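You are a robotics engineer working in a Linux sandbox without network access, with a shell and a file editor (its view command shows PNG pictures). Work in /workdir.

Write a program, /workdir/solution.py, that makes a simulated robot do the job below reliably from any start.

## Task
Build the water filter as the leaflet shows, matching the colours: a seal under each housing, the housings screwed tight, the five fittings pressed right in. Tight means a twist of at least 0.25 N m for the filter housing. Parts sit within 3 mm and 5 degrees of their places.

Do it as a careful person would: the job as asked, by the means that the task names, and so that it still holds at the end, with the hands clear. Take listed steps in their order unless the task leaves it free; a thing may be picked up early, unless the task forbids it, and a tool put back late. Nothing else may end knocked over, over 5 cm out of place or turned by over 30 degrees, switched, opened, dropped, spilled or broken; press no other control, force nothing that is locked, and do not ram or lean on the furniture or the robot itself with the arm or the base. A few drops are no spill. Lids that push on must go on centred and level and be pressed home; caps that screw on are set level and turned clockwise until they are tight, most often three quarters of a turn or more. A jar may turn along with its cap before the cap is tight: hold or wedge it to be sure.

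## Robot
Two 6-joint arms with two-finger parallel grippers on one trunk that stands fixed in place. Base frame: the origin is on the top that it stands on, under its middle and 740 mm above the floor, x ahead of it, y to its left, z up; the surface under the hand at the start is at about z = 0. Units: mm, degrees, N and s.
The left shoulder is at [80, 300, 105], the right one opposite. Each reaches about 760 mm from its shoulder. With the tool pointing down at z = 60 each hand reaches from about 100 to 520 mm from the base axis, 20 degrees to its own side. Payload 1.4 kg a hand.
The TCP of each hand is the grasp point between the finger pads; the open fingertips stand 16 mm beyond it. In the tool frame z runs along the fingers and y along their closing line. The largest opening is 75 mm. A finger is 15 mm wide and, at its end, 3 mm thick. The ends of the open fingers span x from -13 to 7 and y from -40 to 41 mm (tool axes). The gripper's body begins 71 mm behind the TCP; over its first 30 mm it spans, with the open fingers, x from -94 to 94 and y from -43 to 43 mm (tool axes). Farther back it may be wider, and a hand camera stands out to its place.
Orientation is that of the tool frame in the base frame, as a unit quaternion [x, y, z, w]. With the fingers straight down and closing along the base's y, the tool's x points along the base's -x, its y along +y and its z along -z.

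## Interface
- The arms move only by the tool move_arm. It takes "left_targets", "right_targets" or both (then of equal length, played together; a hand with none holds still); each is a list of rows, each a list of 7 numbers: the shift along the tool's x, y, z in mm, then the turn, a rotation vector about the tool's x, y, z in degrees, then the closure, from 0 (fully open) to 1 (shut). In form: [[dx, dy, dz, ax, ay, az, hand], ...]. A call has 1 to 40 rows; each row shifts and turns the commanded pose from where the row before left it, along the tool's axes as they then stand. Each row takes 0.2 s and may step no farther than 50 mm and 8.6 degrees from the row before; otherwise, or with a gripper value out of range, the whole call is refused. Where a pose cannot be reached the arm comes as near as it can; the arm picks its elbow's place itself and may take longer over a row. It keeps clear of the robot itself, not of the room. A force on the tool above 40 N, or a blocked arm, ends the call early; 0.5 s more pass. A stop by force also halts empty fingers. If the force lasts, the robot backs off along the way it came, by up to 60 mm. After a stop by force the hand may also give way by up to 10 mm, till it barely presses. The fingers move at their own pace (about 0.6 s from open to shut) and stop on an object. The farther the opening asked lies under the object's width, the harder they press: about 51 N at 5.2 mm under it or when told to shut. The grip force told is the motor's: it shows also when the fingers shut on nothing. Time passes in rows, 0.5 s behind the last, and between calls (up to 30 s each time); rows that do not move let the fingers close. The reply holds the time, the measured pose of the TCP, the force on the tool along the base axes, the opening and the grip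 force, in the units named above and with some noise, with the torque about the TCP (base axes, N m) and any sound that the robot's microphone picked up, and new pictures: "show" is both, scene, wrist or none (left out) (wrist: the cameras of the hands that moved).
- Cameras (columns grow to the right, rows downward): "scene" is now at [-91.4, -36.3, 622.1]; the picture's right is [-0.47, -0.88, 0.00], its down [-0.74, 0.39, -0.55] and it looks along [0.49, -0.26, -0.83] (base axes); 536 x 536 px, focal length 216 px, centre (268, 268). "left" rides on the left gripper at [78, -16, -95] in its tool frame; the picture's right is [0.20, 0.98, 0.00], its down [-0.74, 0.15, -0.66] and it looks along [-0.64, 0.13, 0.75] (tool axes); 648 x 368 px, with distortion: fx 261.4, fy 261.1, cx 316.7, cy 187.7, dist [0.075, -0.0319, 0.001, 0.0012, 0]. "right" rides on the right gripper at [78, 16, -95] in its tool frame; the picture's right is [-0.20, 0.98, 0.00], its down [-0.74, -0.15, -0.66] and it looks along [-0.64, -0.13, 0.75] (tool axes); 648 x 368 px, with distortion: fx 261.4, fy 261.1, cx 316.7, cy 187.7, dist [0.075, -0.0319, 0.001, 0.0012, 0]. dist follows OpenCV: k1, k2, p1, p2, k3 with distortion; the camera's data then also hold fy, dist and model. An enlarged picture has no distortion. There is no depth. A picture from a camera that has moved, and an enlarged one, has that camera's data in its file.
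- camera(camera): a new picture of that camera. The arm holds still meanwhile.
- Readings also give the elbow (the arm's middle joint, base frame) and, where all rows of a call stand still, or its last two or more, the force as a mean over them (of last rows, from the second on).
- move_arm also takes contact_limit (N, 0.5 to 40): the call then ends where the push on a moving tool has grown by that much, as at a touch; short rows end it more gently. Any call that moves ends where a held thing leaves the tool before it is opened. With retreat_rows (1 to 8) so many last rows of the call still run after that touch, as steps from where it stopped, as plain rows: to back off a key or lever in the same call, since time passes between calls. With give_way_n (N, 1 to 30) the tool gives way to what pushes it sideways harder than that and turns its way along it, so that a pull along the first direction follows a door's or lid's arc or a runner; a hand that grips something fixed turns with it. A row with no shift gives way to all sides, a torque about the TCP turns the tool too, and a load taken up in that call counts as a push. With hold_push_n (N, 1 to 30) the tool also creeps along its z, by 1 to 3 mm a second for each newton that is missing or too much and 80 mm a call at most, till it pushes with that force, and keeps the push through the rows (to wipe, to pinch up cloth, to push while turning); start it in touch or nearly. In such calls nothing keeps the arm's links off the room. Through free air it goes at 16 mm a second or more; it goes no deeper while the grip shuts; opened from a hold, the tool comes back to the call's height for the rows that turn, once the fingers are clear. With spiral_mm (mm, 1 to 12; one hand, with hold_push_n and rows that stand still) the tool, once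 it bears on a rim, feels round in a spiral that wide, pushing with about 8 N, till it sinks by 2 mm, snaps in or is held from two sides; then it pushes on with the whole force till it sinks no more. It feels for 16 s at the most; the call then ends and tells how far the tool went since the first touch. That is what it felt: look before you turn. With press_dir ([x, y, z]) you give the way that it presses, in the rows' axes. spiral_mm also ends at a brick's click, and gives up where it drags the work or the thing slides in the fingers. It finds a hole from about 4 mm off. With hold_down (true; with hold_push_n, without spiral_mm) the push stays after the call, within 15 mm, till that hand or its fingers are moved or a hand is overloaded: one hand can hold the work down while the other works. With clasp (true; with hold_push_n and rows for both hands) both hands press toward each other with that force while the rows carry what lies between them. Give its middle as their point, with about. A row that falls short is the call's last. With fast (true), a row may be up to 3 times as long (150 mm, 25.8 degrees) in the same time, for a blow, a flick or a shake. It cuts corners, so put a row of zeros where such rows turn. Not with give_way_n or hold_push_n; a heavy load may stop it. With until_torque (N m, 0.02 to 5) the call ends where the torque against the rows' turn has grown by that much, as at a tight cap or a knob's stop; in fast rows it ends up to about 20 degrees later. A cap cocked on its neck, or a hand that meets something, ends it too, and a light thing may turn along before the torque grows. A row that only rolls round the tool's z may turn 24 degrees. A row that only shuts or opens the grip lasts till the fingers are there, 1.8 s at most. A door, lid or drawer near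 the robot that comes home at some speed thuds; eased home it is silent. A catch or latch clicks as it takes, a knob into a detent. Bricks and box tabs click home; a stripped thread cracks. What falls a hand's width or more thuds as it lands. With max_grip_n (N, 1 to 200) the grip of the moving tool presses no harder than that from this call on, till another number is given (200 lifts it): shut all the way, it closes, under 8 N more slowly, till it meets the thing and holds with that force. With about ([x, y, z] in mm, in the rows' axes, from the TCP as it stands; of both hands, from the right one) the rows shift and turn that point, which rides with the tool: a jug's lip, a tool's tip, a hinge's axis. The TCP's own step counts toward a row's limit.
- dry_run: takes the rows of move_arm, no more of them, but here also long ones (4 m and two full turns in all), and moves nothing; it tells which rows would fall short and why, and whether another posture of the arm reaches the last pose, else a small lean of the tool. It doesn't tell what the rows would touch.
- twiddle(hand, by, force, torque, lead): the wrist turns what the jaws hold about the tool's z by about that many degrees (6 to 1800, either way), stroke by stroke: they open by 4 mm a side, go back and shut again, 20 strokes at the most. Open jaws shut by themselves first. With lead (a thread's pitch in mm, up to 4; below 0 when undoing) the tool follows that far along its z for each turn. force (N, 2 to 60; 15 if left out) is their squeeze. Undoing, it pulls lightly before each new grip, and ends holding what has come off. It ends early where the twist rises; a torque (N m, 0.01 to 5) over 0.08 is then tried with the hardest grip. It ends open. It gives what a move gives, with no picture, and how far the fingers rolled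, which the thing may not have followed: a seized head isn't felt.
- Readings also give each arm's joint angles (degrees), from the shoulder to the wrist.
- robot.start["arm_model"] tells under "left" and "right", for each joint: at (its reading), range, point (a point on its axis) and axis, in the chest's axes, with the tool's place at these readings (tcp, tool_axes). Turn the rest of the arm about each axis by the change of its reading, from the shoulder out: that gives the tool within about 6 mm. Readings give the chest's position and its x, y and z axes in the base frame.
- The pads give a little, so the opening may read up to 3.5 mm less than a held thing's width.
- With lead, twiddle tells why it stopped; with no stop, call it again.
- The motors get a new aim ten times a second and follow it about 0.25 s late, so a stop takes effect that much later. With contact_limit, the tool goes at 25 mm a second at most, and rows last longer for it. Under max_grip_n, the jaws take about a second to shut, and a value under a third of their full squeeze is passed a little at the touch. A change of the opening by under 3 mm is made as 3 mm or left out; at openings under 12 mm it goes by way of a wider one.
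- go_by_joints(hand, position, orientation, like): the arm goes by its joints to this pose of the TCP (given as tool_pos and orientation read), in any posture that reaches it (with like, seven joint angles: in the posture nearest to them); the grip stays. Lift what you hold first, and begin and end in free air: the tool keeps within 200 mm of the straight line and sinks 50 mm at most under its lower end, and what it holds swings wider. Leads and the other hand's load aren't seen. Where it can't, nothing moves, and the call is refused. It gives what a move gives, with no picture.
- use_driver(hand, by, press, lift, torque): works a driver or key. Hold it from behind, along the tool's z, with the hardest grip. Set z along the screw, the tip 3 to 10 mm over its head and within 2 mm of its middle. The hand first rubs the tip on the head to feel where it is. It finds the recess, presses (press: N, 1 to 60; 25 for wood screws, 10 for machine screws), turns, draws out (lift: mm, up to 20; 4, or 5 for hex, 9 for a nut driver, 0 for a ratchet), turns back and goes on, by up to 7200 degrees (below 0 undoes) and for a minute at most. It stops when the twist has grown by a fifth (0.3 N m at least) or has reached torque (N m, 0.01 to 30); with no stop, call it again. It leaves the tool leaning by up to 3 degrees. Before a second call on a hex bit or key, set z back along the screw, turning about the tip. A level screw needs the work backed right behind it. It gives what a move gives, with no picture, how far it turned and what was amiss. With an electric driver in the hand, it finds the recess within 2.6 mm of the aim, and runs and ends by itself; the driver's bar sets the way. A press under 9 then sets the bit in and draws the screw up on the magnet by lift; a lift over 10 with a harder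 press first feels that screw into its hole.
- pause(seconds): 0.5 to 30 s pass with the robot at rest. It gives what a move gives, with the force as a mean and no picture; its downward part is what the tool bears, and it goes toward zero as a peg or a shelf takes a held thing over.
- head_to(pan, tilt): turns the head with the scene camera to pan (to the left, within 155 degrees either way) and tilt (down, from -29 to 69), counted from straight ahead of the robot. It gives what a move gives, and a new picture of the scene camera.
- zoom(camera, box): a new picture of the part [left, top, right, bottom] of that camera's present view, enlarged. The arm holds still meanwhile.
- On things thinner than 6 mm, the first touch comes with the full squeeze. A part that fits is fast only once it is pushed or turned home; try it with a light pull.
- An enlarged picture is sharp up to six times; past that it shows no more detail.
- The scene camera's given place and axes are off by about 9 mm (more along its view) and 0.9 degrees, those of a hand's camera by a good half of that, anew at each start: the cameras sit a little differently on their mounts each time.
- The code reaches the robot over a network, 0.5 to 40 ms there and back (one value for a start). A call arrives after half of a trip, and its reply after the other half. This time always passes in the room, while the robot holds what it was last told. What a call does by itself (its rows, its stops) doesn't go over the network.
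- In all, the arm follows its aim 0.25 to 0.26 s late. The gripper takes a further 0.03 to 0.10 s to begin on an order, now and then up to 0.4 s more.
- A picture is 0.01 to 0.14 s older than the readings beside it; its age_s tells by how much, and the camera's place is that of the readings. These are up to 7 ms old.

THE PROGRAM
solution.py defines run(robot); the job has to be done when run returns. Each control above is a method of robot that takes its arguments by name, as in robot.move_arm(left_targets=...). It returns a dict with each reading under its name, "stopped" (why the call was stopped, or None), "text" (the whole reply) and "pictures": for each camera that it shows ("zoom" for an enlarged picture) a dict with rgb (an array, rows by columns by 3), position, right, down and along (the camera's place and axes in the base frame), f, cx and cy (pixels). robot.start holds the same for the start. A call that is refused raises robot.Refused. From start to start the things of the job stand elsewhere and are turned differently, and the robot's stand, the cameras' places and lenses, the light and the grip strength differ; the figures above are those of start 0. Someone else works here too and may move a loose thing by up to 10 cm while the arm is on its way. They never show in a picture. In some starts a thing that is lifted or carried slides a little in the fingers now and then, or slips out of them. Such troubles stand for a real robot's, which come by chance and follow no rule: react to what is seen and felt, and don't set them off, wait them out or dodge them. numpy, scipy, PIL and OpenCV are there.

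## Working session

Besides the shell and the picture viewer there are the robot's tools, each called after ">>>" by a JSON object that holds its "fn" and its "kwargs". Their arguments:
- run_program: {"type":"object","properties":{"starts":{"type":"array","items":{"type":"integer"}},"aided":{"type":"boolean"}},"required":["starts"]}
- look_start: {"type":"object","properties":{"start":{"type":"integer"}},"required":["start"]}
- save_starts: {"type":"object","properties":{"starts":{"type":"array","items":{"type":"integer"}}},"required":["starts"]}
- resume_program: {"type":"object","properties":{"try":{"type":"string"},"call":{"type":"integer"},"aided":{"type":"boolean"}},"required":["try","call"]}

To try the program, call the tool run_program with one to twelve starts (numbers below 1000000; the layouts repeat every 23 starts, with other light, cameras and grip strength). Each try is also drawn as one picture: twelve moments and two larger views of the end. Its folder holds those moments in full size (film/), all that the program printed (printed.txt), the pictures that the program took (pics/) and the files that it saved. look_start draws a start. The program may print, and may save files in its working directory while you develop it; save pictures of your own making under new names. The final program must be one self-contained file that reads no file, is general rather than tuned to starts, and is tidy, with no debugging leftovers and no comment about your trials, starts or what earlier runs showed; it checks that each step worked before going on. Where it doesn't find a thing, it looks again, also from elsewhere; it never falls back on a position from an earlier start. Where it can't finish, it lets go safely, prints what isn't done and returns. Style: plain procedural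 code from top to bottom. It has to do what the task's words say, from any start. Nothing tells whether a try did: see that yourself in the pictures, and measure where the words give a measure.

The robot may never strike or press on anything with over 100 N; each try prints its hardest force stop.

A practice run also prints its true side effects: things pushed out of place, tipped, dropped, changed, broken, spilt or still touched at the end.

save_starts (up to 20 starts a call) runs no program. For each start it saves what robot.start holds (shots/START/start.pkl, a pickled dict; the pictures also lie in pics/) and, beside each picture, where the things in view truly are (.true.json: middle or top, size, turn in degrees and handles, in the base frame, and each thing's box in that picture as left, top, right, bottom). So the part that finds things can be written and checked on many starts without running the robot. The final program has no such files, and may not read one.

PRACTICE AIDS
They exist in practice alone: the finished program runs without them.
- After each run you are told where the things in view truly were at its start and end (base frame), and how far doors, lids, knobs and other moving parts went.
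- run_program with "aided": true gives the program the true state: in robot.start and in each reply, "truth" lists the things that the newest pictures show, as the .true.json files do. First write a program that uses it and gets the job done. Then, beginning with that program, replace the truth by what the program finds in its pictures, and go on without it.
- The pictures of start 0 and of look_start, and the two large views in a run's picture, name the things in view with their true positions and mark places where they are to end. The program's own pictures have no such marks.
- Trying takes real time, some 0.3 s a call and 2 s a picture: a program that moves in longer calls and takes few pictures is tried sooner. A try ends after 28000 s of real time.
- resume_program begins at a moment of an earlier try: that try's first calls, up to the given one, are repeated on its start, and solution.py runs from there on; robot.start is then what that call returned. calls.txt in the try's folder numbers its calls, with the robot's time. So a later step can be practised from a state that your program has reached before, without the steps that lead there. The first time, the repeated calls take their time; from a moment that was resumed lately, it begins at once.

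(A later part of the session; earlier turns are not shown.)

```bash
cd /workdir && cat src/i_grasps.py
```

```text
# ---------------------------------------------------------------- choosing how to hold a thing

SPINS = turn(2, np.arange(24) * 15 * DEG)
LIFT = 25
RELAY_COST, HANGING_COST = 3.5, 30
TIGHTEST = np.array([-4, -2, -9, 3])  # the least gaps, and room at the joints, that are considered at all


def own_gap(kind, tools, balls):
    centres = balls[:, :3] @ np.swapaxes(tools[..., :3, :3], -1, -2) + tools[..., None, :3, 3]
    return np.min([(distance(solid, centres) - balls[:, 3]).min(-1) for solid in SHAPES[kind]['solids']], 0)


def ways_off(kind, G, width, opening, cost):
    """A grip with each way in which the hand can come off the thing: straight back, or sideways if that is shorter."""
    found, steps = [], np.arange(20, 105, 5)[:, None]
    for way in ((0, 0, -1), (-.94, 0, -.34), (.94, 0, -.34)):
        clear = own_gap(kind, G @ shift(*(steps * way).T), hand_balls('right', width / 2)) > 3
        far = steps[clear.argmax() if clear.any() else -1] + 8
        if not found or far < size(found[0].back) - 10 and own_gap(kind, G @ shift(*far * way / 2), hand_balls('right', opening)) > 3:
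            found.append(SimpleNamespace(tool=G, width=width, opening=opening, cost=cost + .5 * bool(found), back=far * way, odd=False))
        if size(found[0].back) < 55:
            break
    return found


def all_grasps(kind, grips):
    """The grips in which the open hand is clear of the thing and only the fingertips touch it when they close."""
    def fits(G, width, opening):
        backs = hand_balls('right', width)
        return own_gap(kind, G, hand_balls('right', min(opening + 3, 75))) > 3.5 and own_gap(kind, G, backs[backs[:, 2] < -15]) > -1

    return np.array([grasp for G, width, opening, cost in grips if kind == 'seal' or fits(G, width, opening)
                     for grasp in ways_off(kind, G, width, opening, cost)])


GRASPS = {kind: all_grasps(kind, m['grips']) for kind, m in SHAPES.items() if m['grips']}


def hands():
    return [hand for hand, arm in now.arms.items() if arm.usable]


def lowest(tools, balls):
    return (tools[..., 2, :3] @ balls[:, :3].T + tools[..., 2, 3:] - balls[:, 3]).min(-1)


def rate(hand, tools, backs, balls, rise, solids, slack=0):
    """What it costs to have the tool at these poses, to rise from there and to back off; inf where it cannot.

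    With slack, poses that fail by less than that many mm or degrees get a cost too.
    """
    cost, heights = np.full(len(tools), np.inf), lowest(tools, balls)
    ok = np.nonzero(heights > -1)[0]
    if len(ok):
        ok = ok[inverse(hand, tools[ok])[1] > (3 - slack) * DEG]
    if not len(ok):
        return cost
    tools, backs = tools[ok], backs[ok]
    poses = [tools] + [tools @ shift(*backs.T * part) for part in (1, .5) if backs.any()]
    q, room = inverse(hand, np.stack(poses + [raised(tools, rise / part) for part in (1, 2) if rise > 50 * (part - 1)]))
    gap = np.c_[np.full((len(ok), 3), 99.), room.min(0) / DEG]
    for postures in q:
        left = (gap > TIGHTEST - slack).all(1)
        if left.any():
            gap[left, :3] = np.minimum(gap[left, :3], clearance(hand, postures[left], balls, solids))
    view = np.arcsin(tools[:, 2, :3] @ unit(now.arms[hand].eye[:3, 3])) / DEG
    tips, rest, _, room = gap.T
    short = np.c_[(9 - tips) / 4, (1 - tips) * 1.5, (18 - rest) / 5, 4 - rest, (14 - room) / 8, 4 - room, (36 - view) / 20,
                  (1 - heights[ok]) * 1.5]
    cost[ok] = np.where((gap > TIGHTEST - slack).all(1), (np.maximum(short, 0) ** 2).sum(1), np.inf)
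    for T in (T for who, T in now.failures if who == hand):
        askew = 3 - (tools[:, :3, :3] * T[:3, :3]).sum((1, 2))
        cost[ok] += 3 * np.exp(-(size(tools[:, :3, 3] - T[:3, 3]) / 150) ** 2 - askew / (20 * DEG) ** 2)
    return cost


def rate_holds(hand, thing, poses, grasps, rise, spare=99, slack=0):
    """The cost of holding a thing at each of the poses by each of the grasps (the last axis)."""
    cost, solids = np.full(poses.shape[:-2] + (len(grasps),), np.inf), obstacles(hand, [thing])
    openings = np.array([min(grasp.width + spare, grasp.opening) for grasp in grasps])
    for opening in np.unique(openings):
        some, balls = np.nonzero(openings == opening)[0], hand_balls(hand, opening)
        tools = poses[..., None, :, :] @ np.array([grasps[k].tool for k in some])
        backs = np.resize([grasps[k].back for k in some], tools.shape[:-2] + (3,))
        balls = balls[balls[:, 2] < 8] if thing.kind == 'seal' and not grasps[some[0]].odd else balls
        cost[..., some] = rate(hand, tools.reshape(-1, 4, 4), backs.reshape(-1, 3), balls, rise, solids, slack).reshape(tools.shape[:-2])
    return cost


def spun(kind, poses):
    """The poses, each turned about the thing's axis in all the ways that make no difference."""
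    return poses[..., None, :, :] @ (SPINS if SHAPES[kind]['round'] else SPINS[:1])


def rate_picks(hand, thing, poses, grasps, slack=0):
    return rate_holds(hand, thing, spun(thing.kind, poses), grasps, LIFT, slack=slack) + [grasp.cost for grasp in grasps]


def headroom(grasp):
    """How far the shut fingers stay above the socket's rim when a fitting is home."""
    balls = hand_balls('right', grasp.width)
    centres = apply(grasp.tool, balls[:, :3])
    return (centres[:, 2] - balls[:, 3] - 15)[size(centres[:, :2]) - balls[:, 3] < 12].min(initial=9)


def rate_pushes(hand, poses, grasps, force=36):
    """The cost of pushing on a fitting at each of the poses by each of the grasps; over 20 where it is of no use."""
    q = inverse(hand, poses[..., None, :, :] @ np.array([grasp.tool for grasp in grasps]))[0]
    beyond = force * spring(hand, q, poses[..., None, :3, 3])
    ahead = size((forward(hand, q + beyond) - forward(hand, q))[..., :3, 3])
    refused = (leeway(hand, q + beyond) < 8) | (inverse(hand, forward(hand, q + beyond))[1] < 0) | (ahead > 140)
    low = np.maximum(min(force, 36) / 4 - 5 - np.array([headroom(grasp) for grasp in grasps]), 0)
    return (size(beyond[..., 3:]) / (14 * DEG)) ** 2 + (ahead / 120) ** 2 + (low / 1.5) ** 2 + 20 * refused


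def rate_view(kind, camera):
    """What it costs that a camera at this pose from a held thing misses the seat under it, or cannot tell how it tilts."""
    _, down, along = apply(inv(camera), (0, 0, -10))
    head_on = {'housing': 55 - size(camera[:2, 3]), 'spout': (36 if camera[1, 3] > 0 else 50) - abs(camera[0, 3])}.get(kind, 0)
    return min(max(-down / max(along, 1) - .4, 0) / .1, 5) ** 2 + (max(head_on, 0) / 12) ** 2


def rate_seats(hand, thing, seat, grasps):
    """The cost of each spin (rows) and grasp at the seat; a thing that is not round has to be turned right afterwards."""
    m, poses = SHAPES[thing.kind], raised(now.base @ seat.pose, seat.short) @ SPINS
    cost = rate_holds(hand, thing, poses, grasps, seat.rise - seat.short, 9)
    if thing.kind in SOCKETS:
        cost += np.minimum(rate_pushes(hand, poses, grasps) / 2, 5) + rate_pushes(hand, poses, grasps, seat.push)
    cost += [rate_view(thing.kind, grasp.tool @ now.arms[hand].eye) for grasp in grasps]
    if not m['round']:
        top = m['dots'][m['dots'][:, 2] > 24]
        gap = gaps(np.swapaxes(poses[:, :3, :3] @ top.T, 1, 2) + poses[:, None, :3, 3], np.ones(len(top)), obstacles(hand, [thing]))
        angle = abs(untwist(SPINS)[:, 5])
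        cost += np.where(gap.min(1) > 6, 2.5 * (angle > 0) + angle, np.inf)[:, None]
    return cost


def cheapest(cost, count):
    order = np.argsort(cost)[:count]
    return order[np.isfinite(cost[order])]


def widest(kind):
    """The largest opening with which the fingers take a thing by one of its parts only."""
    return {'seal': 24, 'spout': 39}.get(kind, 75)


def straddled(kind, local, margin):
    """The leftmost and rightmost of a thing's points that lie between the fingers, taken as larger by a margin."""
    local = local.astype('f')
    points = SHAPES[kind]['fine'].astype('f') @ np.swapaxes(local[:, :3, :3], 1, 2) + local[:, None, :3, 3]
    x, y, z = np.moveaxis(points, -1, 0)
    inside = (x < 7 + margin) & (x > np.interp(z, FINGER_Z, FINGER_BACK) - margin) & (z < 16 + 1.5 * margin) & (abs(y) < widest(kind) / 2 + 10)
    heights = [np.where(inside, side * y, -99) for side in (-1, 1)]
    weights = [np.exp((height - height.max(1, keepdims=True)) / .7) for height in heights]
    return [np.einsum('ij,ijk->ik', weight, points) / weight.sum(1)[:, None] * inside.any(1)[:, None] for weight in weights]


def odd_grasps(hand, thing):
    """Grasps at any angle, on any part of a thing, that get it out of a narrow place; found by trying and improving."""
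    kind, solids, pose = thing.kind, obstacles(hand, [thing]), thing.pose
    points = apply(pose, SHAPES[kind]['fine'])
    count, back = min(5000, 2400000 // len(points)), np.array([0, 0, -40])
    yaw, roll, pitch = RNG.uniform(-1, 1, (3, count)) * np.radians([[180], [40], [65]])
    tools = (shift(*(RNG.choice(points, count) + RNG.normal(0, 3, (count, 3))).T)
             @ turn(2, yaw) @ turn(0, roll) @ turn(1, np.pi + pitch) @ shift(0, 0, -11))
    usual = (spun(kind, pose)[:, None] @ [grasp.tool for grasp in GRASPS[kind]]).reshape(-1, 4, 4)
    tools = np.r_[tools, RNG.permutation(usual[usual[:, 2, 2] < -.4])[:count // 2]]
    play = RNG.uniform(-1, 1, (len(tools), 2)) * [4, 3]  # of the opening and of the hand's place across the thing
    for spread in (.16, .13, .1, .08, .06, .05, .04, .03, .02, .015, 0):
        left, right = (end[:, 1] for end in straddled(kind, inv(tools) @ pose, 2))
        tools = tools @ shift(0, (left + right) / 2 + play[:, 1], 0)
        openings = np.clip((right - left + 14 + play[:, 0]) // 3 * 3, 15, widest(kind))
        cost = np.zeros(len(tools))
        for opening in np.unique(openings):
            some, balls = openings == opening, np.r_[hand_balls(hand, opening), BETWEEN]
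            tools[some] = raised(tools[some], np.maximum(1 - lowest(tools[some], balls), 0))
            cost[some] = rate(hand, tools[some], np.resize(back, (some.sum(), 3)), balls, LIFT, solids, 400 * max(spread - .015, 0))
        local = inv(tools) @ pose
        (left, right), (one, other) = (straddled(kind, local, margin) for margin in (2, -3.3))
        width, own = other[:, 1] - one[:, 1], 10
        for fault in (np.maximum(6 - openings / 2 - left[:, 1], 0) / 1.5, np.maximum(6 - openings / 2 + right[:, 1], 0) / 1.5,
                      (right[:, 1] - left[:, 1] - width) / .5, size((other - one)[:, ::2]) / np.maximum(width, 10) / .2,
                      (one + other)[:, 1] / 6, 2 * np.maximum((4 if kind == 'seal' else 8) - width, 0),
                      np.maximum(8 - own_gap(kind, inv(local), PALM), 0) / 2, size(local[:, :3] @ (*SHAPES[kind]['centre'], 1)) / 40):
            own = own + fault ** 2
        ranked = cheapest(cost + own, len(cost))
        _, first = np.unique(np.round(local[ranked, :3, :3] * 1.2).reshape(-1, 9), axis=0, return_index=True)
        best = ranked[np.union1d(np.arange(len(ranked))[:8], np.sort(first)[:20])].repeat(24)
        if not len(best):
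            return []
        jog = RNG.normal(0, spread, (len(best), 8)) * [20, 0, 15, 1, 1.5, 2, 10, 8] * (np.arange(len(best)) % 24 > 0)[:, None]
        tools, play = tools[best] @ twist(jog[:, :6]), play[best] + jog[:, 6:]
    return [SimpleNamespace(tool=inv(local[k]), width=width[k], opening=openings[k], cost=own[k], back=back, odd=True)
            for k in ranked[np.sort(first)[:5]] if own[k] < 70]


def free_places(thing, rest, count):
    """Poses in which a thing can rest like this on the table, with room all round."""
    m, poses = SHAPES[thing.kind], turn(2, RNG.uniform(0, 2 * np.pi, 12 * count)) @ rest
    poses[:, :2, 3] += RNG.uniform((110, -560), (560, 240), (12 * count, 2)) - poses[:, :2, :3] @ m['centre']
    dots = np.swapaxes(poses[:, :3, :3] @ m['dots'].T, 1, 2) + poses[:, None, :3, 3]
    return poses[gaps(dots, np.full(len(m['dots']), 6.), obstacles('right', [thing])).min(1) > ROOMY - 1][:count]


def hanging(kind, grasp):
    """The pose over the table from which a thing in this grasp best falls into a handy rest, after what that costs."""
    m, (roll, pitch) = SHAPES[kind], np.mgrid[-50:51:10, -50:51:10].reshape(2, -1) * DEG
    tools = turn(0, roll) @ turn(1, np.pi + pitch)
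    poses = tools @ inv(grasp.tool)
    foot = (poses[:, 2, :3] @ m['corners'].T).min(1) + poses[:, 2, 3]
    drop = np.maximum(foot + 2 - lowest(tools, hand_balls('right', grasp.opening)), 0)
    askew = np.arccos(np.clip(spun(kind, m['rests'])[..., 2, :3] @ poses[:, 2, :3].T, -1, 1)).min(1)
    cost = ((askew / (25 * DEG)) ** 2 + 6 * (np.arange(len(askew)) > 1)[:, None]).min(0) + (drop / 10) ** 2 + 2 * (roll ** 2 + pitch ** 2)
    return cost.min(), raised(poses, drop - foot)[cost.argmin()]


def plan_relay(thing, seat, options, enough, rests):
    """Of options (hand, grasps, their costs): the best way to lay a thing down where it can be taken to its seat."""
    grasps, best = GRASPS[thing.kind], None
    seats = {hand: rate_seats(hand, thing, seat, grasps).min(0) for hand in hands()}
    for batch in range(12):
        rest = rests[batch % len(rests)]
        above = [lowest(spun(thing.kind, rest) @ grasp.tool, hand_balls('right', grasp.opening)).max() > .5 for grasp in grasps]
        places = free_places(thing, rest, 70)
        there = [rate_holds(hand, thing, spun(thing.kind, raised(places, 2)), held, LIFT, 9) + cost for hand, held, cost in options]
        ok = cheapest(np.min([cost.min((1, 2)) for cost in there], 0), 40)
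        onward = np.full(len(ok), 40.) + abs(places[ok, 1, 3] - now.base[1, 3]) / 50
        for hand, at_seat in seats.items():
            some = cheapest(np.where(above, at_seat + [grasp.cost for grasp in grasps] + 2 * RNG.random(len(grasps)), np.inf), 16)
            if len(some) and len(ok):
                cost = rate_picks(hand, thing, places[ok], grasps[some]) + at_seat[some] + thing.trouble[hand]
                onward = np.minimum(onward, cost.min((1, 2)))
        for (hand, held, _), cost in zip(options, there):
            source = now.arms[hand].tool if thing.pose is None else thing.pose
            way = size(places[ok, :2, 3] - source[:2, 3])[:, None, None] / [80 if grasp.odd else 400 for grasp in held]
            total = cost[ok] + onward[:, None, None] + way + RELAY_COST * (1 + thing.relays) + 3 * (thing.kind in SOCKETS and rest[2, 2] > .9)
            if total.min(initial=np.inf) < (best.cost if best else np.inf):
                k, spin, g = np.unravel_index(total.argmin(), total.shape)
                best = SimpleNamespace(cost=total.min(), thing=thing, hand=hand, grasp=held[g], place=spun(thing.kind, places[ok[k]])[spin])
        if best and batch and best.cost < enough + RELAY_COST * thing.relays + min(cost.min() for cost in seats.values()) + batch / 2:
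            break
    return best


def in_rack(thing):
    return thing.kind == 'spout' and thing.pose[2, 2] > .9 and bool(things_of('rack'))


def plan_fetch(things, seat):
    """The best thing, hand and grasp for a seat, going there at once or by way of a place on the table."""
    grasps, plans, options = GRASPS[things[0].kind], [], {}
    seats = {hand: rate_seats(hand, things[0], seat, grasps).min(0) for hand in hands()}
    for k, thing in enumerate(things):
        picks = {hand: rate_picks(hand, thing, thing.pose, grasps).min(0) + thing.trouble[hand] for hand in hands()}
        cramped = min(cost.min() for cost in picks.values()) > 18 and not in_rack(thing)
        for hand, cost in picks.items():
            plans += [SimpleNamespace(cost=(cost + seats[hand])[g], thing=thing, hand=hand, grasp=grasps[g], place=None)
                      for g in cheapest(cost + seats[hand], 1)]
            some = np.r_[grasps[cheapest(cost + RNG.random(len(cost)), 14)], odd_grasps(hand, thing) if cramped else []]
            if len(some):
                options.setdefault(k, []).append((hand, some, rate_picks(hand, thing, thing.pose, some).min(0) + thing.trouble[hand]))
    for k, choice in options.items():
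        least = min(cost.min() for _, _, cost in choice) + RELAY_COST + 2
        if all(plan.cost > least + RELAY_COST * things[k].relays + min(cost.min() for cost in seats.values()) for plan in plans):
            plans += filter(None, [plan_relay(things[k], seat, choice, least, SHAPES[things[k].kind]['rests'][:2])])
            for hand, some, costs in choice:
                for grasp, cost in zip(some, costs):
                    more, place = hanging(things[k].kind, grasp)
                    plans += [SimpleNamespace(cost=cost + more + HANGING_COST + 2 * RELAY_COST * things[k].relays, thing=things[k], hand=hand, grasp=grasp, place=place)] * int(cost < np.inf)
    return min(plans, key=lambda plan: plan.cost, default=None)
```

```bash
cd /workdir && cat src/z_run.py src/k_handling.py src/f_motion.py
```

```text
# ---------------------------------------------------------------- the job

def recover():
    """Notes the approach that failed, gets both hands clear and finds out whether they still hold anything."""
    now.failures.append(now.goal)
    for hand, arm in now.arms.items():
        if size(arm.q - PARK) > .15:
            if arm.held:
                attempt(check_hold, hand)
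            elif arm.closure == 1:
                attempt(grip, hand, min(arm.opening + 12, 75))
            attempt(withdraw, hand)


def complete(seat):
    """Does what is left to do at a seat."""
    if not seat.sits:
        mount(seat)
    if seat.kind == 'housing' and not seat.tight:
        tighten(seat)
    if seat.kind in SOCKETS and not seat.snapped:
        press(seat)
    if not SHAPES[seat.kind]['round']:
        align(seat)


def plan_job():
    """The seats in the leaflet's order; of the necks, the one farthest from the arms comes first."""
    necks = sorted(NECKS, key=lambda colour: -min(size((now.base @ NECKS[colour])[:2, 3] - (60, y)) for y in (-300, 300)))
    fittings = [seat_for(kind, SOCKETS[kind][1]) for kind in ('bung', 'gauge', 'elbow', 'spout', 'knob')]
    now.seats = [seat_for(kind or colour, colour) for kind in ('seal', None, 'housing') for colour in necks] + fittings
    now.seats += [seat for seat in fittings if not SHAPES[seat.kind]['round']]  # a last look at which way they point


def build():
    while now.seats:
        setbacks = 0
        while not attempt(complete, now.seats[0]):
            recover()
            setbacks += 1
            require(len(now.log) < 1600, 'too long')  #dbg
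            require(setbacks < 20, f'giving up on the {now.seats[0].kind}')
        seat = now.seats[0]  #dbg
        now.seats, now.failures = now.seats[1:], []
        checkpoint('done ' + seat.kind)  #dbg


def prepare():
    survey()
    calibrate()
    search(8)
    plan_job()
    checkpoint('prepared')  #dbg


def run(robot):
    wake(robot)
    if attempt(prepare):
        attempt(build)
        for seat in now.seats:
            print(f'Not done: the {seat.kind} at the {seat.colour} seat')
    else:
        print('Not done: nothing has been built')
    if holder():
        attempt(lay_down, holder(), now.seats[0])
    for hand in SIDE:
        attempt(park, hand)


# ---------------------------------------------------------------- picking things up and laying them down

GRIP_FORCE = {'seal': 14, 'yellow': 30, 'black': 30, 'orange': 30, 'housing': 40}


def reach(plan, leniency):
    """Brings the open hand in front of the thing and looks at it from there; gives the tool's pose for the grip, if that still suits."""
    hand, thing, grasp = plan.hand, plan.thing, plan.grasp
    cost = rate_picks(hand, thing, thing.pose, [grasp])[:, 0]
    tool = spun(thing.kind, thing.pose)[cost.argmin()] @ grasp.tool
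    approach = inverse(hand, tool @ shift(*grasp.back))[0]
    travel(hand, approach, grasp.opening)
    if not relocate(hand, thing) or now.stale or thing.doubtful:
        return None
    tools = spun(thing.kind, thing.pose) @ grasp.tool
    change = size(untwist(inv(tool) @ tools) * [1, 1, 1, 35, 35, 35])
    again = np.where(change < 15, rate_picks(hand, thing, thing.pose, [grasp], 3)[:, 0], np.inf)
    again[change < 2.5] = cost.min()
    if again.min() > 1.3 * cost.min() + leniency:
        return None
    if size(now.arms[hand].q - approach) > .1:
        travel(hand, inverse(hand, tools[again.argmin()] @ shift(*grasp.back))[0])
    tool = tools[again.argmin()]
    return raised(tool, thing.error + max(.5 - lowest(tool, hand_balls(hand, grasp.opening)), 0) * (thing.kind != 'seal'))


def draw_out(hand):
    """Draws the spout out of the rack, leaning it to the rack's middle so that it does not jam; tells whether the rack stayed."""
    arm, rack = now.arms[hand], things_of('rack')[0]
    start, (foot, axis) = arm.tool, (arm.tool @ arm.in_hand)[:3, [3, 2]].T
    for lean in (4.5, 8, 2, 11):
        tilt = np.cross(axis, UP + lean * DEG * unit((rack.pose[:3, 3] - foot) * [1, 1, 0]))
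        tool = shift(*foot) @ twist([0, 0, 0, *tilt]) @ shift(*-foot) @ start
        drive(hand, line(hand, raised(tool, 3)), 4)
        drive(hand, line(hand, raised(tool, LIFT)), 6)
        p = observe(hand, rack)
        _, T = max((settle('rack', raised(rack.pose, height), p, [12, 8, 5, 3, 2, 1], (15, 15, play, play / 2, play / 2, 8))
                    for height, play in ((0, 1), (0, 10), (18, 10))), key=lambda fit: fit[0])
        print('  drawn', len(now.log), lean, f'{_:.2f}', apply(T, (*RACK_HOLES[0][:2], 0)))  #dbg
        if apply(T, (*RACK_HOLES[0][:2], 0))[2] < 10:
            return True
        drive(hand, line(hand, start), 6)
    return False


def lift(hand, tool):
    """Lifts the gripped thing, and puts it back if something heavy comes with it; tells whether it came alone."""
    drive(hand, line(hand, raised(tool, LIFT)), 10)
    alone = now.arms[hand].force[2] > -9
    if not alone:
        drive(hand, line(hand, tool), 8)
    return alone


def advance(hand, tool):
    drive(hand, line(hand, tool), 8, still=2)
    if short_of(hand, tool) > 2.8 and learn_sag(hand, inverse(hand, tool)[0], .6):
        drive(hand, line(hand, tool), 8, still=2)


def pick(plan, tool):
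    """Grips the thing, lifts it and checks that it came along."""
    hand, thing, grasp = plan.hand, plan.thing, plan.grasp
    arm = now.arms[hand]
    thing.trouble[hand] += 2
    pinpoint(hand, tool @ shift(*grasp.back * .8), tool, (0, 0, 0), 1.5)
    attempt(advance, hand, tool)
    print('  at', len(now.log), (inv(tool) @ arm.tool)[:3, 3], arm.force)  #dbg
    if arm.lost or short_of(hand, tool) > (15 if grasp.odd and size(arm.force) < 7 else 7):
        print(f'Something is in the way to the {thing.kind}')
    else:
        if thing.kind == 'seal' and not grasp.odd:
            drive(hand, line(hand, raised(tool, -2.5)), 5, press=3.5 * (thing.pose[2, 2] > .985), still=2)
        grip(hand, 0, GRIP_FORCE.get(thing.kind, 55))
    print('  grip', len(now.log), arm.opening, grasp.width, (inv(tool) @ arm.tool)[:3, 3], arm.force)  #dbg
    as_planned = abs(arm.opening - grasp.width) < 7
    if arm.closure < 1 or arm.opening < 3 or not (as_planned or grasp.odd):
        grip(hand, grasp.opening)
        drive(hand, line(hand, tool @ shift(*grasp.back)), 12)
        require(False, f'the fingers missed the {thing.kind}')
    in_hand = twist(untwist(inv(arm.tool) @ tool) * [1, 0, 1, 0, 1, 0]) @ inv(grasp.tool)
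    arm.held, arm.in_hand, arm.grasp, arm.width = thing, in_hand, grasp, arm.opening if as_planned else np.inf
    arm.doubts = 2 if grasp.odd else -2 * (thing.kind == 'spout')
    racked, source, thing.pose = in_rack(thing), thing.pose, None
    if not (draw_out(hand) if racked else lift(hand, tool)):
        let_go(hand)
        require(False, f'the {thing.kind} is stuck')
    if not observe(hand)['held']:
        if arm.opening > 3:
            drive(hand, line(hand, tool), 8)
            let_go(hand)
        arm.held, thing.pose = None, source
        relocate(hand, thing)
        require(False, f'the {thing.kind} did not come along')
    arm.width = arm.opening
    thing.trouble[hand] -= 2


def check_hold(hand):
    """Notices a thing that has left the fingers."""
    arm = now.arms[hand]
    thing = arm.held
    if not observe(hand)['held']:
        forget(thing, arm.tool[:3, 3] * [1, 1, 0])
        arm.held = None
        require(False, f'the {thing.kind} has slipped out')


def present_grasp(hand):
    arm = now.arms[hand]
    return SimpleNamespace(**dict(vars(arm.grasp), tool=inv(arm.in_hand), width=max(arm.opening, 4.7)))


def let_go(hand):
    """Opens the fingers as far as there is room, and backs off."""
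    arm = now.arms[hand]
    thing, tool, solids = arm.held, arm.tool, obstacles(hand)
    thing.pose, arm.held = tool @ arm.in_hand, None
    openings = np.minimum(max(arm.opening, 5) + np.array([11, 16, 21]), 75)
    roomy = [opening for opening in openings if clearance(hand, arm.q[None], hand_balls(hand, opening), solids).min() > 5]
    grip(hand, max(roomy, default=openings[0]))
    drive(hand, line(hand, tool @ shift(*arm.grasp.back)), 10)
    return thing


def lay_down(hand, seat):
    """Lays the held thing where it can be gripped anew for its seat; failing that, as it hangs from the fingers."""
    arm = now.arms[hand]
    kind, options = arm.held.kind, [(hand, [present_grasp(hand)], np.zeros(1))]
    plan = plan_relay(arm.held, seat, options, RELAY_COST + 2, SHAPES[kind]['rests'][:2])
    if not plan or plan.cost > 2 * HANGING_COST:
        plan = plan_relay(arm.held, seat, options, 50, [hanging(kind, present_grasp(hand))[1]]) or plan
    require(plan, f'there is no room to lay the {kind} down')
    print('  LAY', len(now.log), f'{plan.cost:.1f}', plan.place[:3, 3], plan.place[:3, 2])  #dbg
    travel(hand, inverse(hand, raised(plan.place, LIFT) @ inv(arm.in_hand))[0])
    check_hold(hand)
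    tool = plan.place @ inv(arm.in_hand)
    room = min(apply(plan.place, SHAPES[kind]['corners'])[:, 2].min() + 1.5, lowest(tool, hand_balls(hand, arm.grasp.opening)) - .5)
    drive(hand, line(hand, raised(tool, -room)), 7, still=2)
    thing = let_go(hand)
    thing.pose, thing.relays = plan.place, thing.relays + 1
    relocate(hand, thing)


def on_base(thing):
    return (abs(apply(inv(now.base), middle(thing))[:2]) < (135, 68)).all()


def fetch(kind, seat):
    """Picks up a loose thing of this kind, one that has dropped onto the base or else the handiest; gives the plan for it."""
    for leniency in (4, 8, 14, 22, 32, 45):
        review(overview(picture(order('camera', camera='scene')['pictures']['scene'], 'scene')))
        if now.stale:
            rescan()
            search(5)
        if all(thing.seat for thing in things_of(kind)):
            search(12)
        for thing in things_of(kind):
            if thing.doubtful:
                look_into(thing)
        loose = [thing for thing in things_of(kind) if not thing.seat]
        require(not seat.thing, f'the {kind} has dropped into its seat')
        require(loose, f'no {kind} is to be found')
        plan = plan_fetch([thing for thing in loose if on_base(thing)] or loose, seat)
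        require(plan, f'the {kind} cannot be reached')
        print('PLAN', len(now.log), kind, f'{plan.cost:.1f}', plan.hand, middle(plan.thing), 'relay' * (plan.place is not None), 'odd' * plan.grasp.odd, inv(plan.grasp.tool)[:3, 2], inv(plan.grasp.tool)[:3, 3], plan.grasp.back)  #dbg
        tool = reach(plan, leniency)
        if tool is not None:
            pick(plan, tool)
            return plan
    require(False, f'the {kind} does not keep still')


# ---------------------------------------------------------------- moving the soft arms

FRICTION = np.radians([.3, .6, .5, .65, .45, .4])  # how far each joint stays behind its aim
STIFFNESS = np.array([80, 80, 80, 10, 10, 10.])  # N m for each radian
# How the true joints differ from their readings: offset, bending under load and play; then the camera's own error.
MODEL = np.r_[np.zeros(6), np.radians([0, .06, .08, .45, .7, .7, -.1, -.05, 0, 0, -.04, -.04]), np.zeros(6)]
MODEL_SPREAD = np.r_[np.radians([2] * 6 + [.01, .08, .1, .3, .3, .4] + [.08] * 6), 3, 3, 3, np.radians([.4] * 3)]


def pose_of(reply, hand):
    T = shift(*reply[hand + '_tool_pos'])
    T[:3, :3] = Rotation.from_quat(reply[hand + '_orientation']).as_matrix()
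    return T


def misreading(hand, q, way, model):
    return model[..., :6] + model[..., 6:12] * gravity_load(hand, q) + model[..., 12:18] * way


def spring(hand, q, point):
    """How far each joint's aim has to lie beyond q for each newton of downward push at a point."""
    return -jacobian(hand, q, point)[..., 2] / STIFFNESS


def take_readings(reply):
    for hand, arm in now.arms.items():
        if hand + '_tool_pos' in reply:
            read = inverse(hand, pose_of(reply, hand))[0]
            arm.went = np.where(abs(read - arm.read) > .2 * DEG, arm.way, arm.went)
            arm.read, arm.q = read, read + misreading(hand, read, arm.went, arm.model)
            arm.tool, arm.opening = forward(hand, arm.q), reply[hand + '_opening']
            arm.force, arm.torque = np.array(reply[hand + '_ft_force']), np.array(reply[hand + '_wrist_torque'])


def order(name, **args):
    reply = getattr(now.robot, name)(**args)
    now.log.append((name, args, {k: v for k, v in reply.items() if k != 'pictures'}))  #dbg
    take_readings(reply)
    return reply


def wake(robot):
    vars(now).update(robot=robot, arms={}, things=[], hints=[], fields=[], seats=[], failures=[], tints={}, wall=-900, stale=False,
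                     goal=('right', np.eye(4)))
    now.log, now.notes = [], []  #dbg
    for hand in SIDE:
        T = pose_of(robot.start, hand)
        pictures = robot.start['pictures']
        raw = pictures[hand] if hand in pictures else robot.camera(camera=hand)['pictures'][hand]
        q, eye = inverse(hand, T)[0], inv(T) @ camera_pose(raw)
        now.arms[hand] = SimpleNamespace(read=q, aim=q, sag=np.zeros(6), way=np.zeros(6), went=np.zeros(6), closure=0.,
                                         model=MODEL, told_eye=eye, eye=eye, held=None, in_hand=None, lost=False)
    take_readings(robot.start)


def rows_for(hand, aims, pace):
    """Rows that take the commanded pose through the aims, about pace mm at a time, starting and ending gently."""
    fine = [now.arms[hand].aim]
    for aim in aims:
        fine += list(between(fine[-1], aim, pace))
    fine = np.array(fine)
    steps = np.unique(np.r_[np.arange(len(fine)), np.array([.35, len(fine) - 1.35])[:2 * (pace > 15)]])
    poses = forward(hand, np.stack([np.interp(steps, np.arange(len(fine)), joint) for joint in fine.T], -1))
    rows = []
    for a, b in zip(poses, poses[1:]):
        step = untwist(inv(a) @ b)
        count = int(max(size(step[:3]) / 48, size(step[3:]) / (8.3 * DEG))) + 1
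        for k in range(count):
            rows.append([*step[:3] @ twist(step * k / count)[:3, :3] / count, *step[3:] / DEG / count])
    return rows


def send(hand, rows, **options):
    """Plays rows and gives the reply. After a stop the commanded poses are no longer known and are taken from the readings."""
    closure = now.arms[hand].closure
    for k in range(0, len(rows), 40):
        reply = order('move_arm', **{hand + '_targets': [[*map(float, row), closure] for row in rows[k:k + 40]]}, **options)
        print('STOP', len(now.log), reply['text'][-400:-150] if not reply['stopped'] else '', now.arms[hand].force, now.arms[hand].aim / DEG, (now.arms[hand].aim - now.arms[hand].read) / DEG) if reply['stopped'] or 'out of reach' in reply['text'] else 0  #dbg
        if reply['stopped']:
            for arm in now.arms.values():
                arm.aim, arm.lost = arm.read, True
            require(False, f"the {hand} arm was {reply['stopped'].split(';')[0]}")
        if 'out of reach' in reply['text']:
            now.arms[hand].aim, now.arms[hand].lost = now.arms[hand].read, True
            resync(hand)
            require(False, f'the {hand} arm could not reach a place')
    return reply


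def resync(hand):
    """Gives the arm, in free air, a commanded pose that is known exactly."""
    arm = now.arms[hand]
    T = forward(hand, arm.read)
    try:
        order('go_by_joints', hand=hand, position=T[:3, 3].tolist(), orientation=Rotation.from_matrix(T[:3, :3]).as_quat().tolist())
    except now.robot.Refused:
        return
    arm.aim, arm.sag, arm.lost = inverse(hand, T)[0], np.zeros(6), False


def drive(hand, postures, pace=40, press=0, still=1, **options):
    """Takes the true arm through the postures, with its sag and friction allowed for, pushing down with press newtons."""
    arm, aims = now.arms[hand], []
    point = (0, 0, 12) if arm.held is None else arm.in_hand[:3, 3]
    for before, q, force in zip([arm.q, *postures], postures, np.broadcast_to(press, len(postures))):
        arm.way = np.where(abs(q - before) > .12 * DEG, np.sign(q - before), arm.way)
        push = force * spring(hand, q, apply(forward(hand, q), point))
        aim = q - misreading(hand, q, arm.way, arm.model) + arm.sag + FRICTION * arm.way + push
        aims.append(np.clip(aim, LOW + DEG, HIGH - DEG))
    rows = rows_for(hand, aims, pace) + [[0] * 6] * still
    arm.aim = aims[-1]
    return send(hand, rows, **options)


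def short_of(hand, goal):
    return size(now.arms[hand].tool[:3, 3] - goal[:3, 3])


def learn_sag(hand, q, gain):
    """Adds what the arm is short of q to its allowance for sag; False where it is held up by something."""
    arm = now.arms[hand]
    free = short_of(hand, forward(hand, q)) < 9 and size(arm.force) < 9
    if free:
        arm.sag = np.clip(arm.sag + gain * (q - arm.q), -1.2 * DEG, 1.2 * DEG)
    return free


def pinpoint(hand, goal, onward, point, tolerance):
    """Brings a point of the tool closely to its place, with each joint last moving as it will on the way onward."""
    arm = now.arms[hand]
    q, further = inverse(hand, np.array([goal, onward]))[0]
    way = np.where(abs(further - q) > .15 * DEG, np.sign(further - q), np.where(arm.way, arm.way, 1))
    run_up = q - way * np.radians([.8, .8, .8, 1.2, 1.2, 1.2]) - (further - q) * 6 / size(onward[:3, 3] - goal[:3, 3])
    for _ in range(4):
        drive(hand, [run_up, (run_up + q) / 2, q], 9, still=2)
        miss = size((apply(arm.tool, point) - apply(goal, point)) * [1, 1, .4])
        if not learn_sag(hand, q, .7) or miss < tolerance:
            break


def line(hand, goal):
    """The postures along a straight move of the tool."""
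    start = now.arms[hand].tool
    move = untwist(inv(start) @ goal)
    count = int(max(size(move[:3]), size(move[3:]) * 200) / 6) + 1
    q, room = inverse(hand, start @ twist(np.linspace(0, 1, count + 1)[1:, None] * move))
    require(room.min() > -4 * DEG, 'a place is out of reach')
    return q


def carried(hand):
    """The balls of the hand as it is now, with points on what it holds."""
    arm = now.arms[hand]
    balls = hand_balls(hand, max(arm.opening, 75 * (1 - arm.closure)))
    if arm.held is None:
        return balls
    points = apply(arm.in_hand, SHAPES[arm.held.kind]['dots'])
    return np.r_[balls, np.c_[points, np.ones(len(points))]]


def grip(hand, opening, force=200):
    now.arms[hand].closure = float(np.clip(1 - opening / 75, 0, 1))
    send(hand, [[0] * 6], max_grip_n=force)


def withdraw(hand):
    """Goes gently back and up till the hand is in free air."""
    arm = now.arms[hand]
    path = way_out(hand, arm.q, carried(hand), obstacles(hand))
    if len(path) > 1:
        drive(hand, path[1:], 12)
    if arm.lost:
        resync(hand)


def travel(hand, goal, opening=None):
    """Goes to a posture round all obstacles, with the other arm parked; the fingers change their opening once they are clear."""
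    arm = now.arms[hand]
    if goal is not PARK:
        park(other_hand(hand))
        now.goal = hand, forward(hand, goal)
    reopen = opening is not None and abs(opening - 75 * (1 - arm.closure)) > 2
    if arm.lost or reopen:
        withdraw(hand)
    if reopen:
        grip(hand, opening)
    arm.sag = arm.sag / 2
    path = route(hand, arm.q, goal, carried(hand), obstacles(hand))
    require(path is not None, 'there is no clear way')
    drive(hand, path)
    if size((arm.q - goal) * SWEEP) > 11 and size(arm.force) < 7:
        print('  drift', len(now.log), (arm.q - goal) / DEG)  #dbg
        resync(hand)
        drive(hand, [goal], 12)
    arm.lost = short_of(hand, forward(hand, goal)) > 14
    print('  travel', len(now.log), f'{short_of(hand, forward(hand, goal)):.1f}', arm.force) if short_of(hand, forward(hand, goal)) > 7 else 0  #dbg
    require(not arm.lost, f'the {hand} hand did not get to its place')


def park(hand):
    if size(now.arms[hand].q - PARK) > .15:
        travel(hand, PARK)


def look(hand):
    """A picture from the hand's camera, with the fingers entered as hiding what lies behind them."""
    arm = now.arms[hand]
    raw = order('camera', camera=hand)['pictures'][hand]
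    p = picture(raw, hand)
    p['pose'] = arm.tool @ arm.eye
    faces = apply(inv(arm.eye), hand_faces(arm.opening))
    p['screens'].append(screen(p, faces))
    for uv in pixel(p, faces[faces[..., 2].min(1) > 5]):
        cv2.fillConvexPoly(p['known'], np.round(uv).astype(np.int32), 1)
    p['known'] &= p['label'] == COLOURS.index('black')
    now.notes.append(('look', hand, len(now.log), p['pose'], arm.eye, arm.opening, arm.held and arm.held.kind, arm.in_hand, dict(raw, rgb=0)))  #dbg
    return p
```

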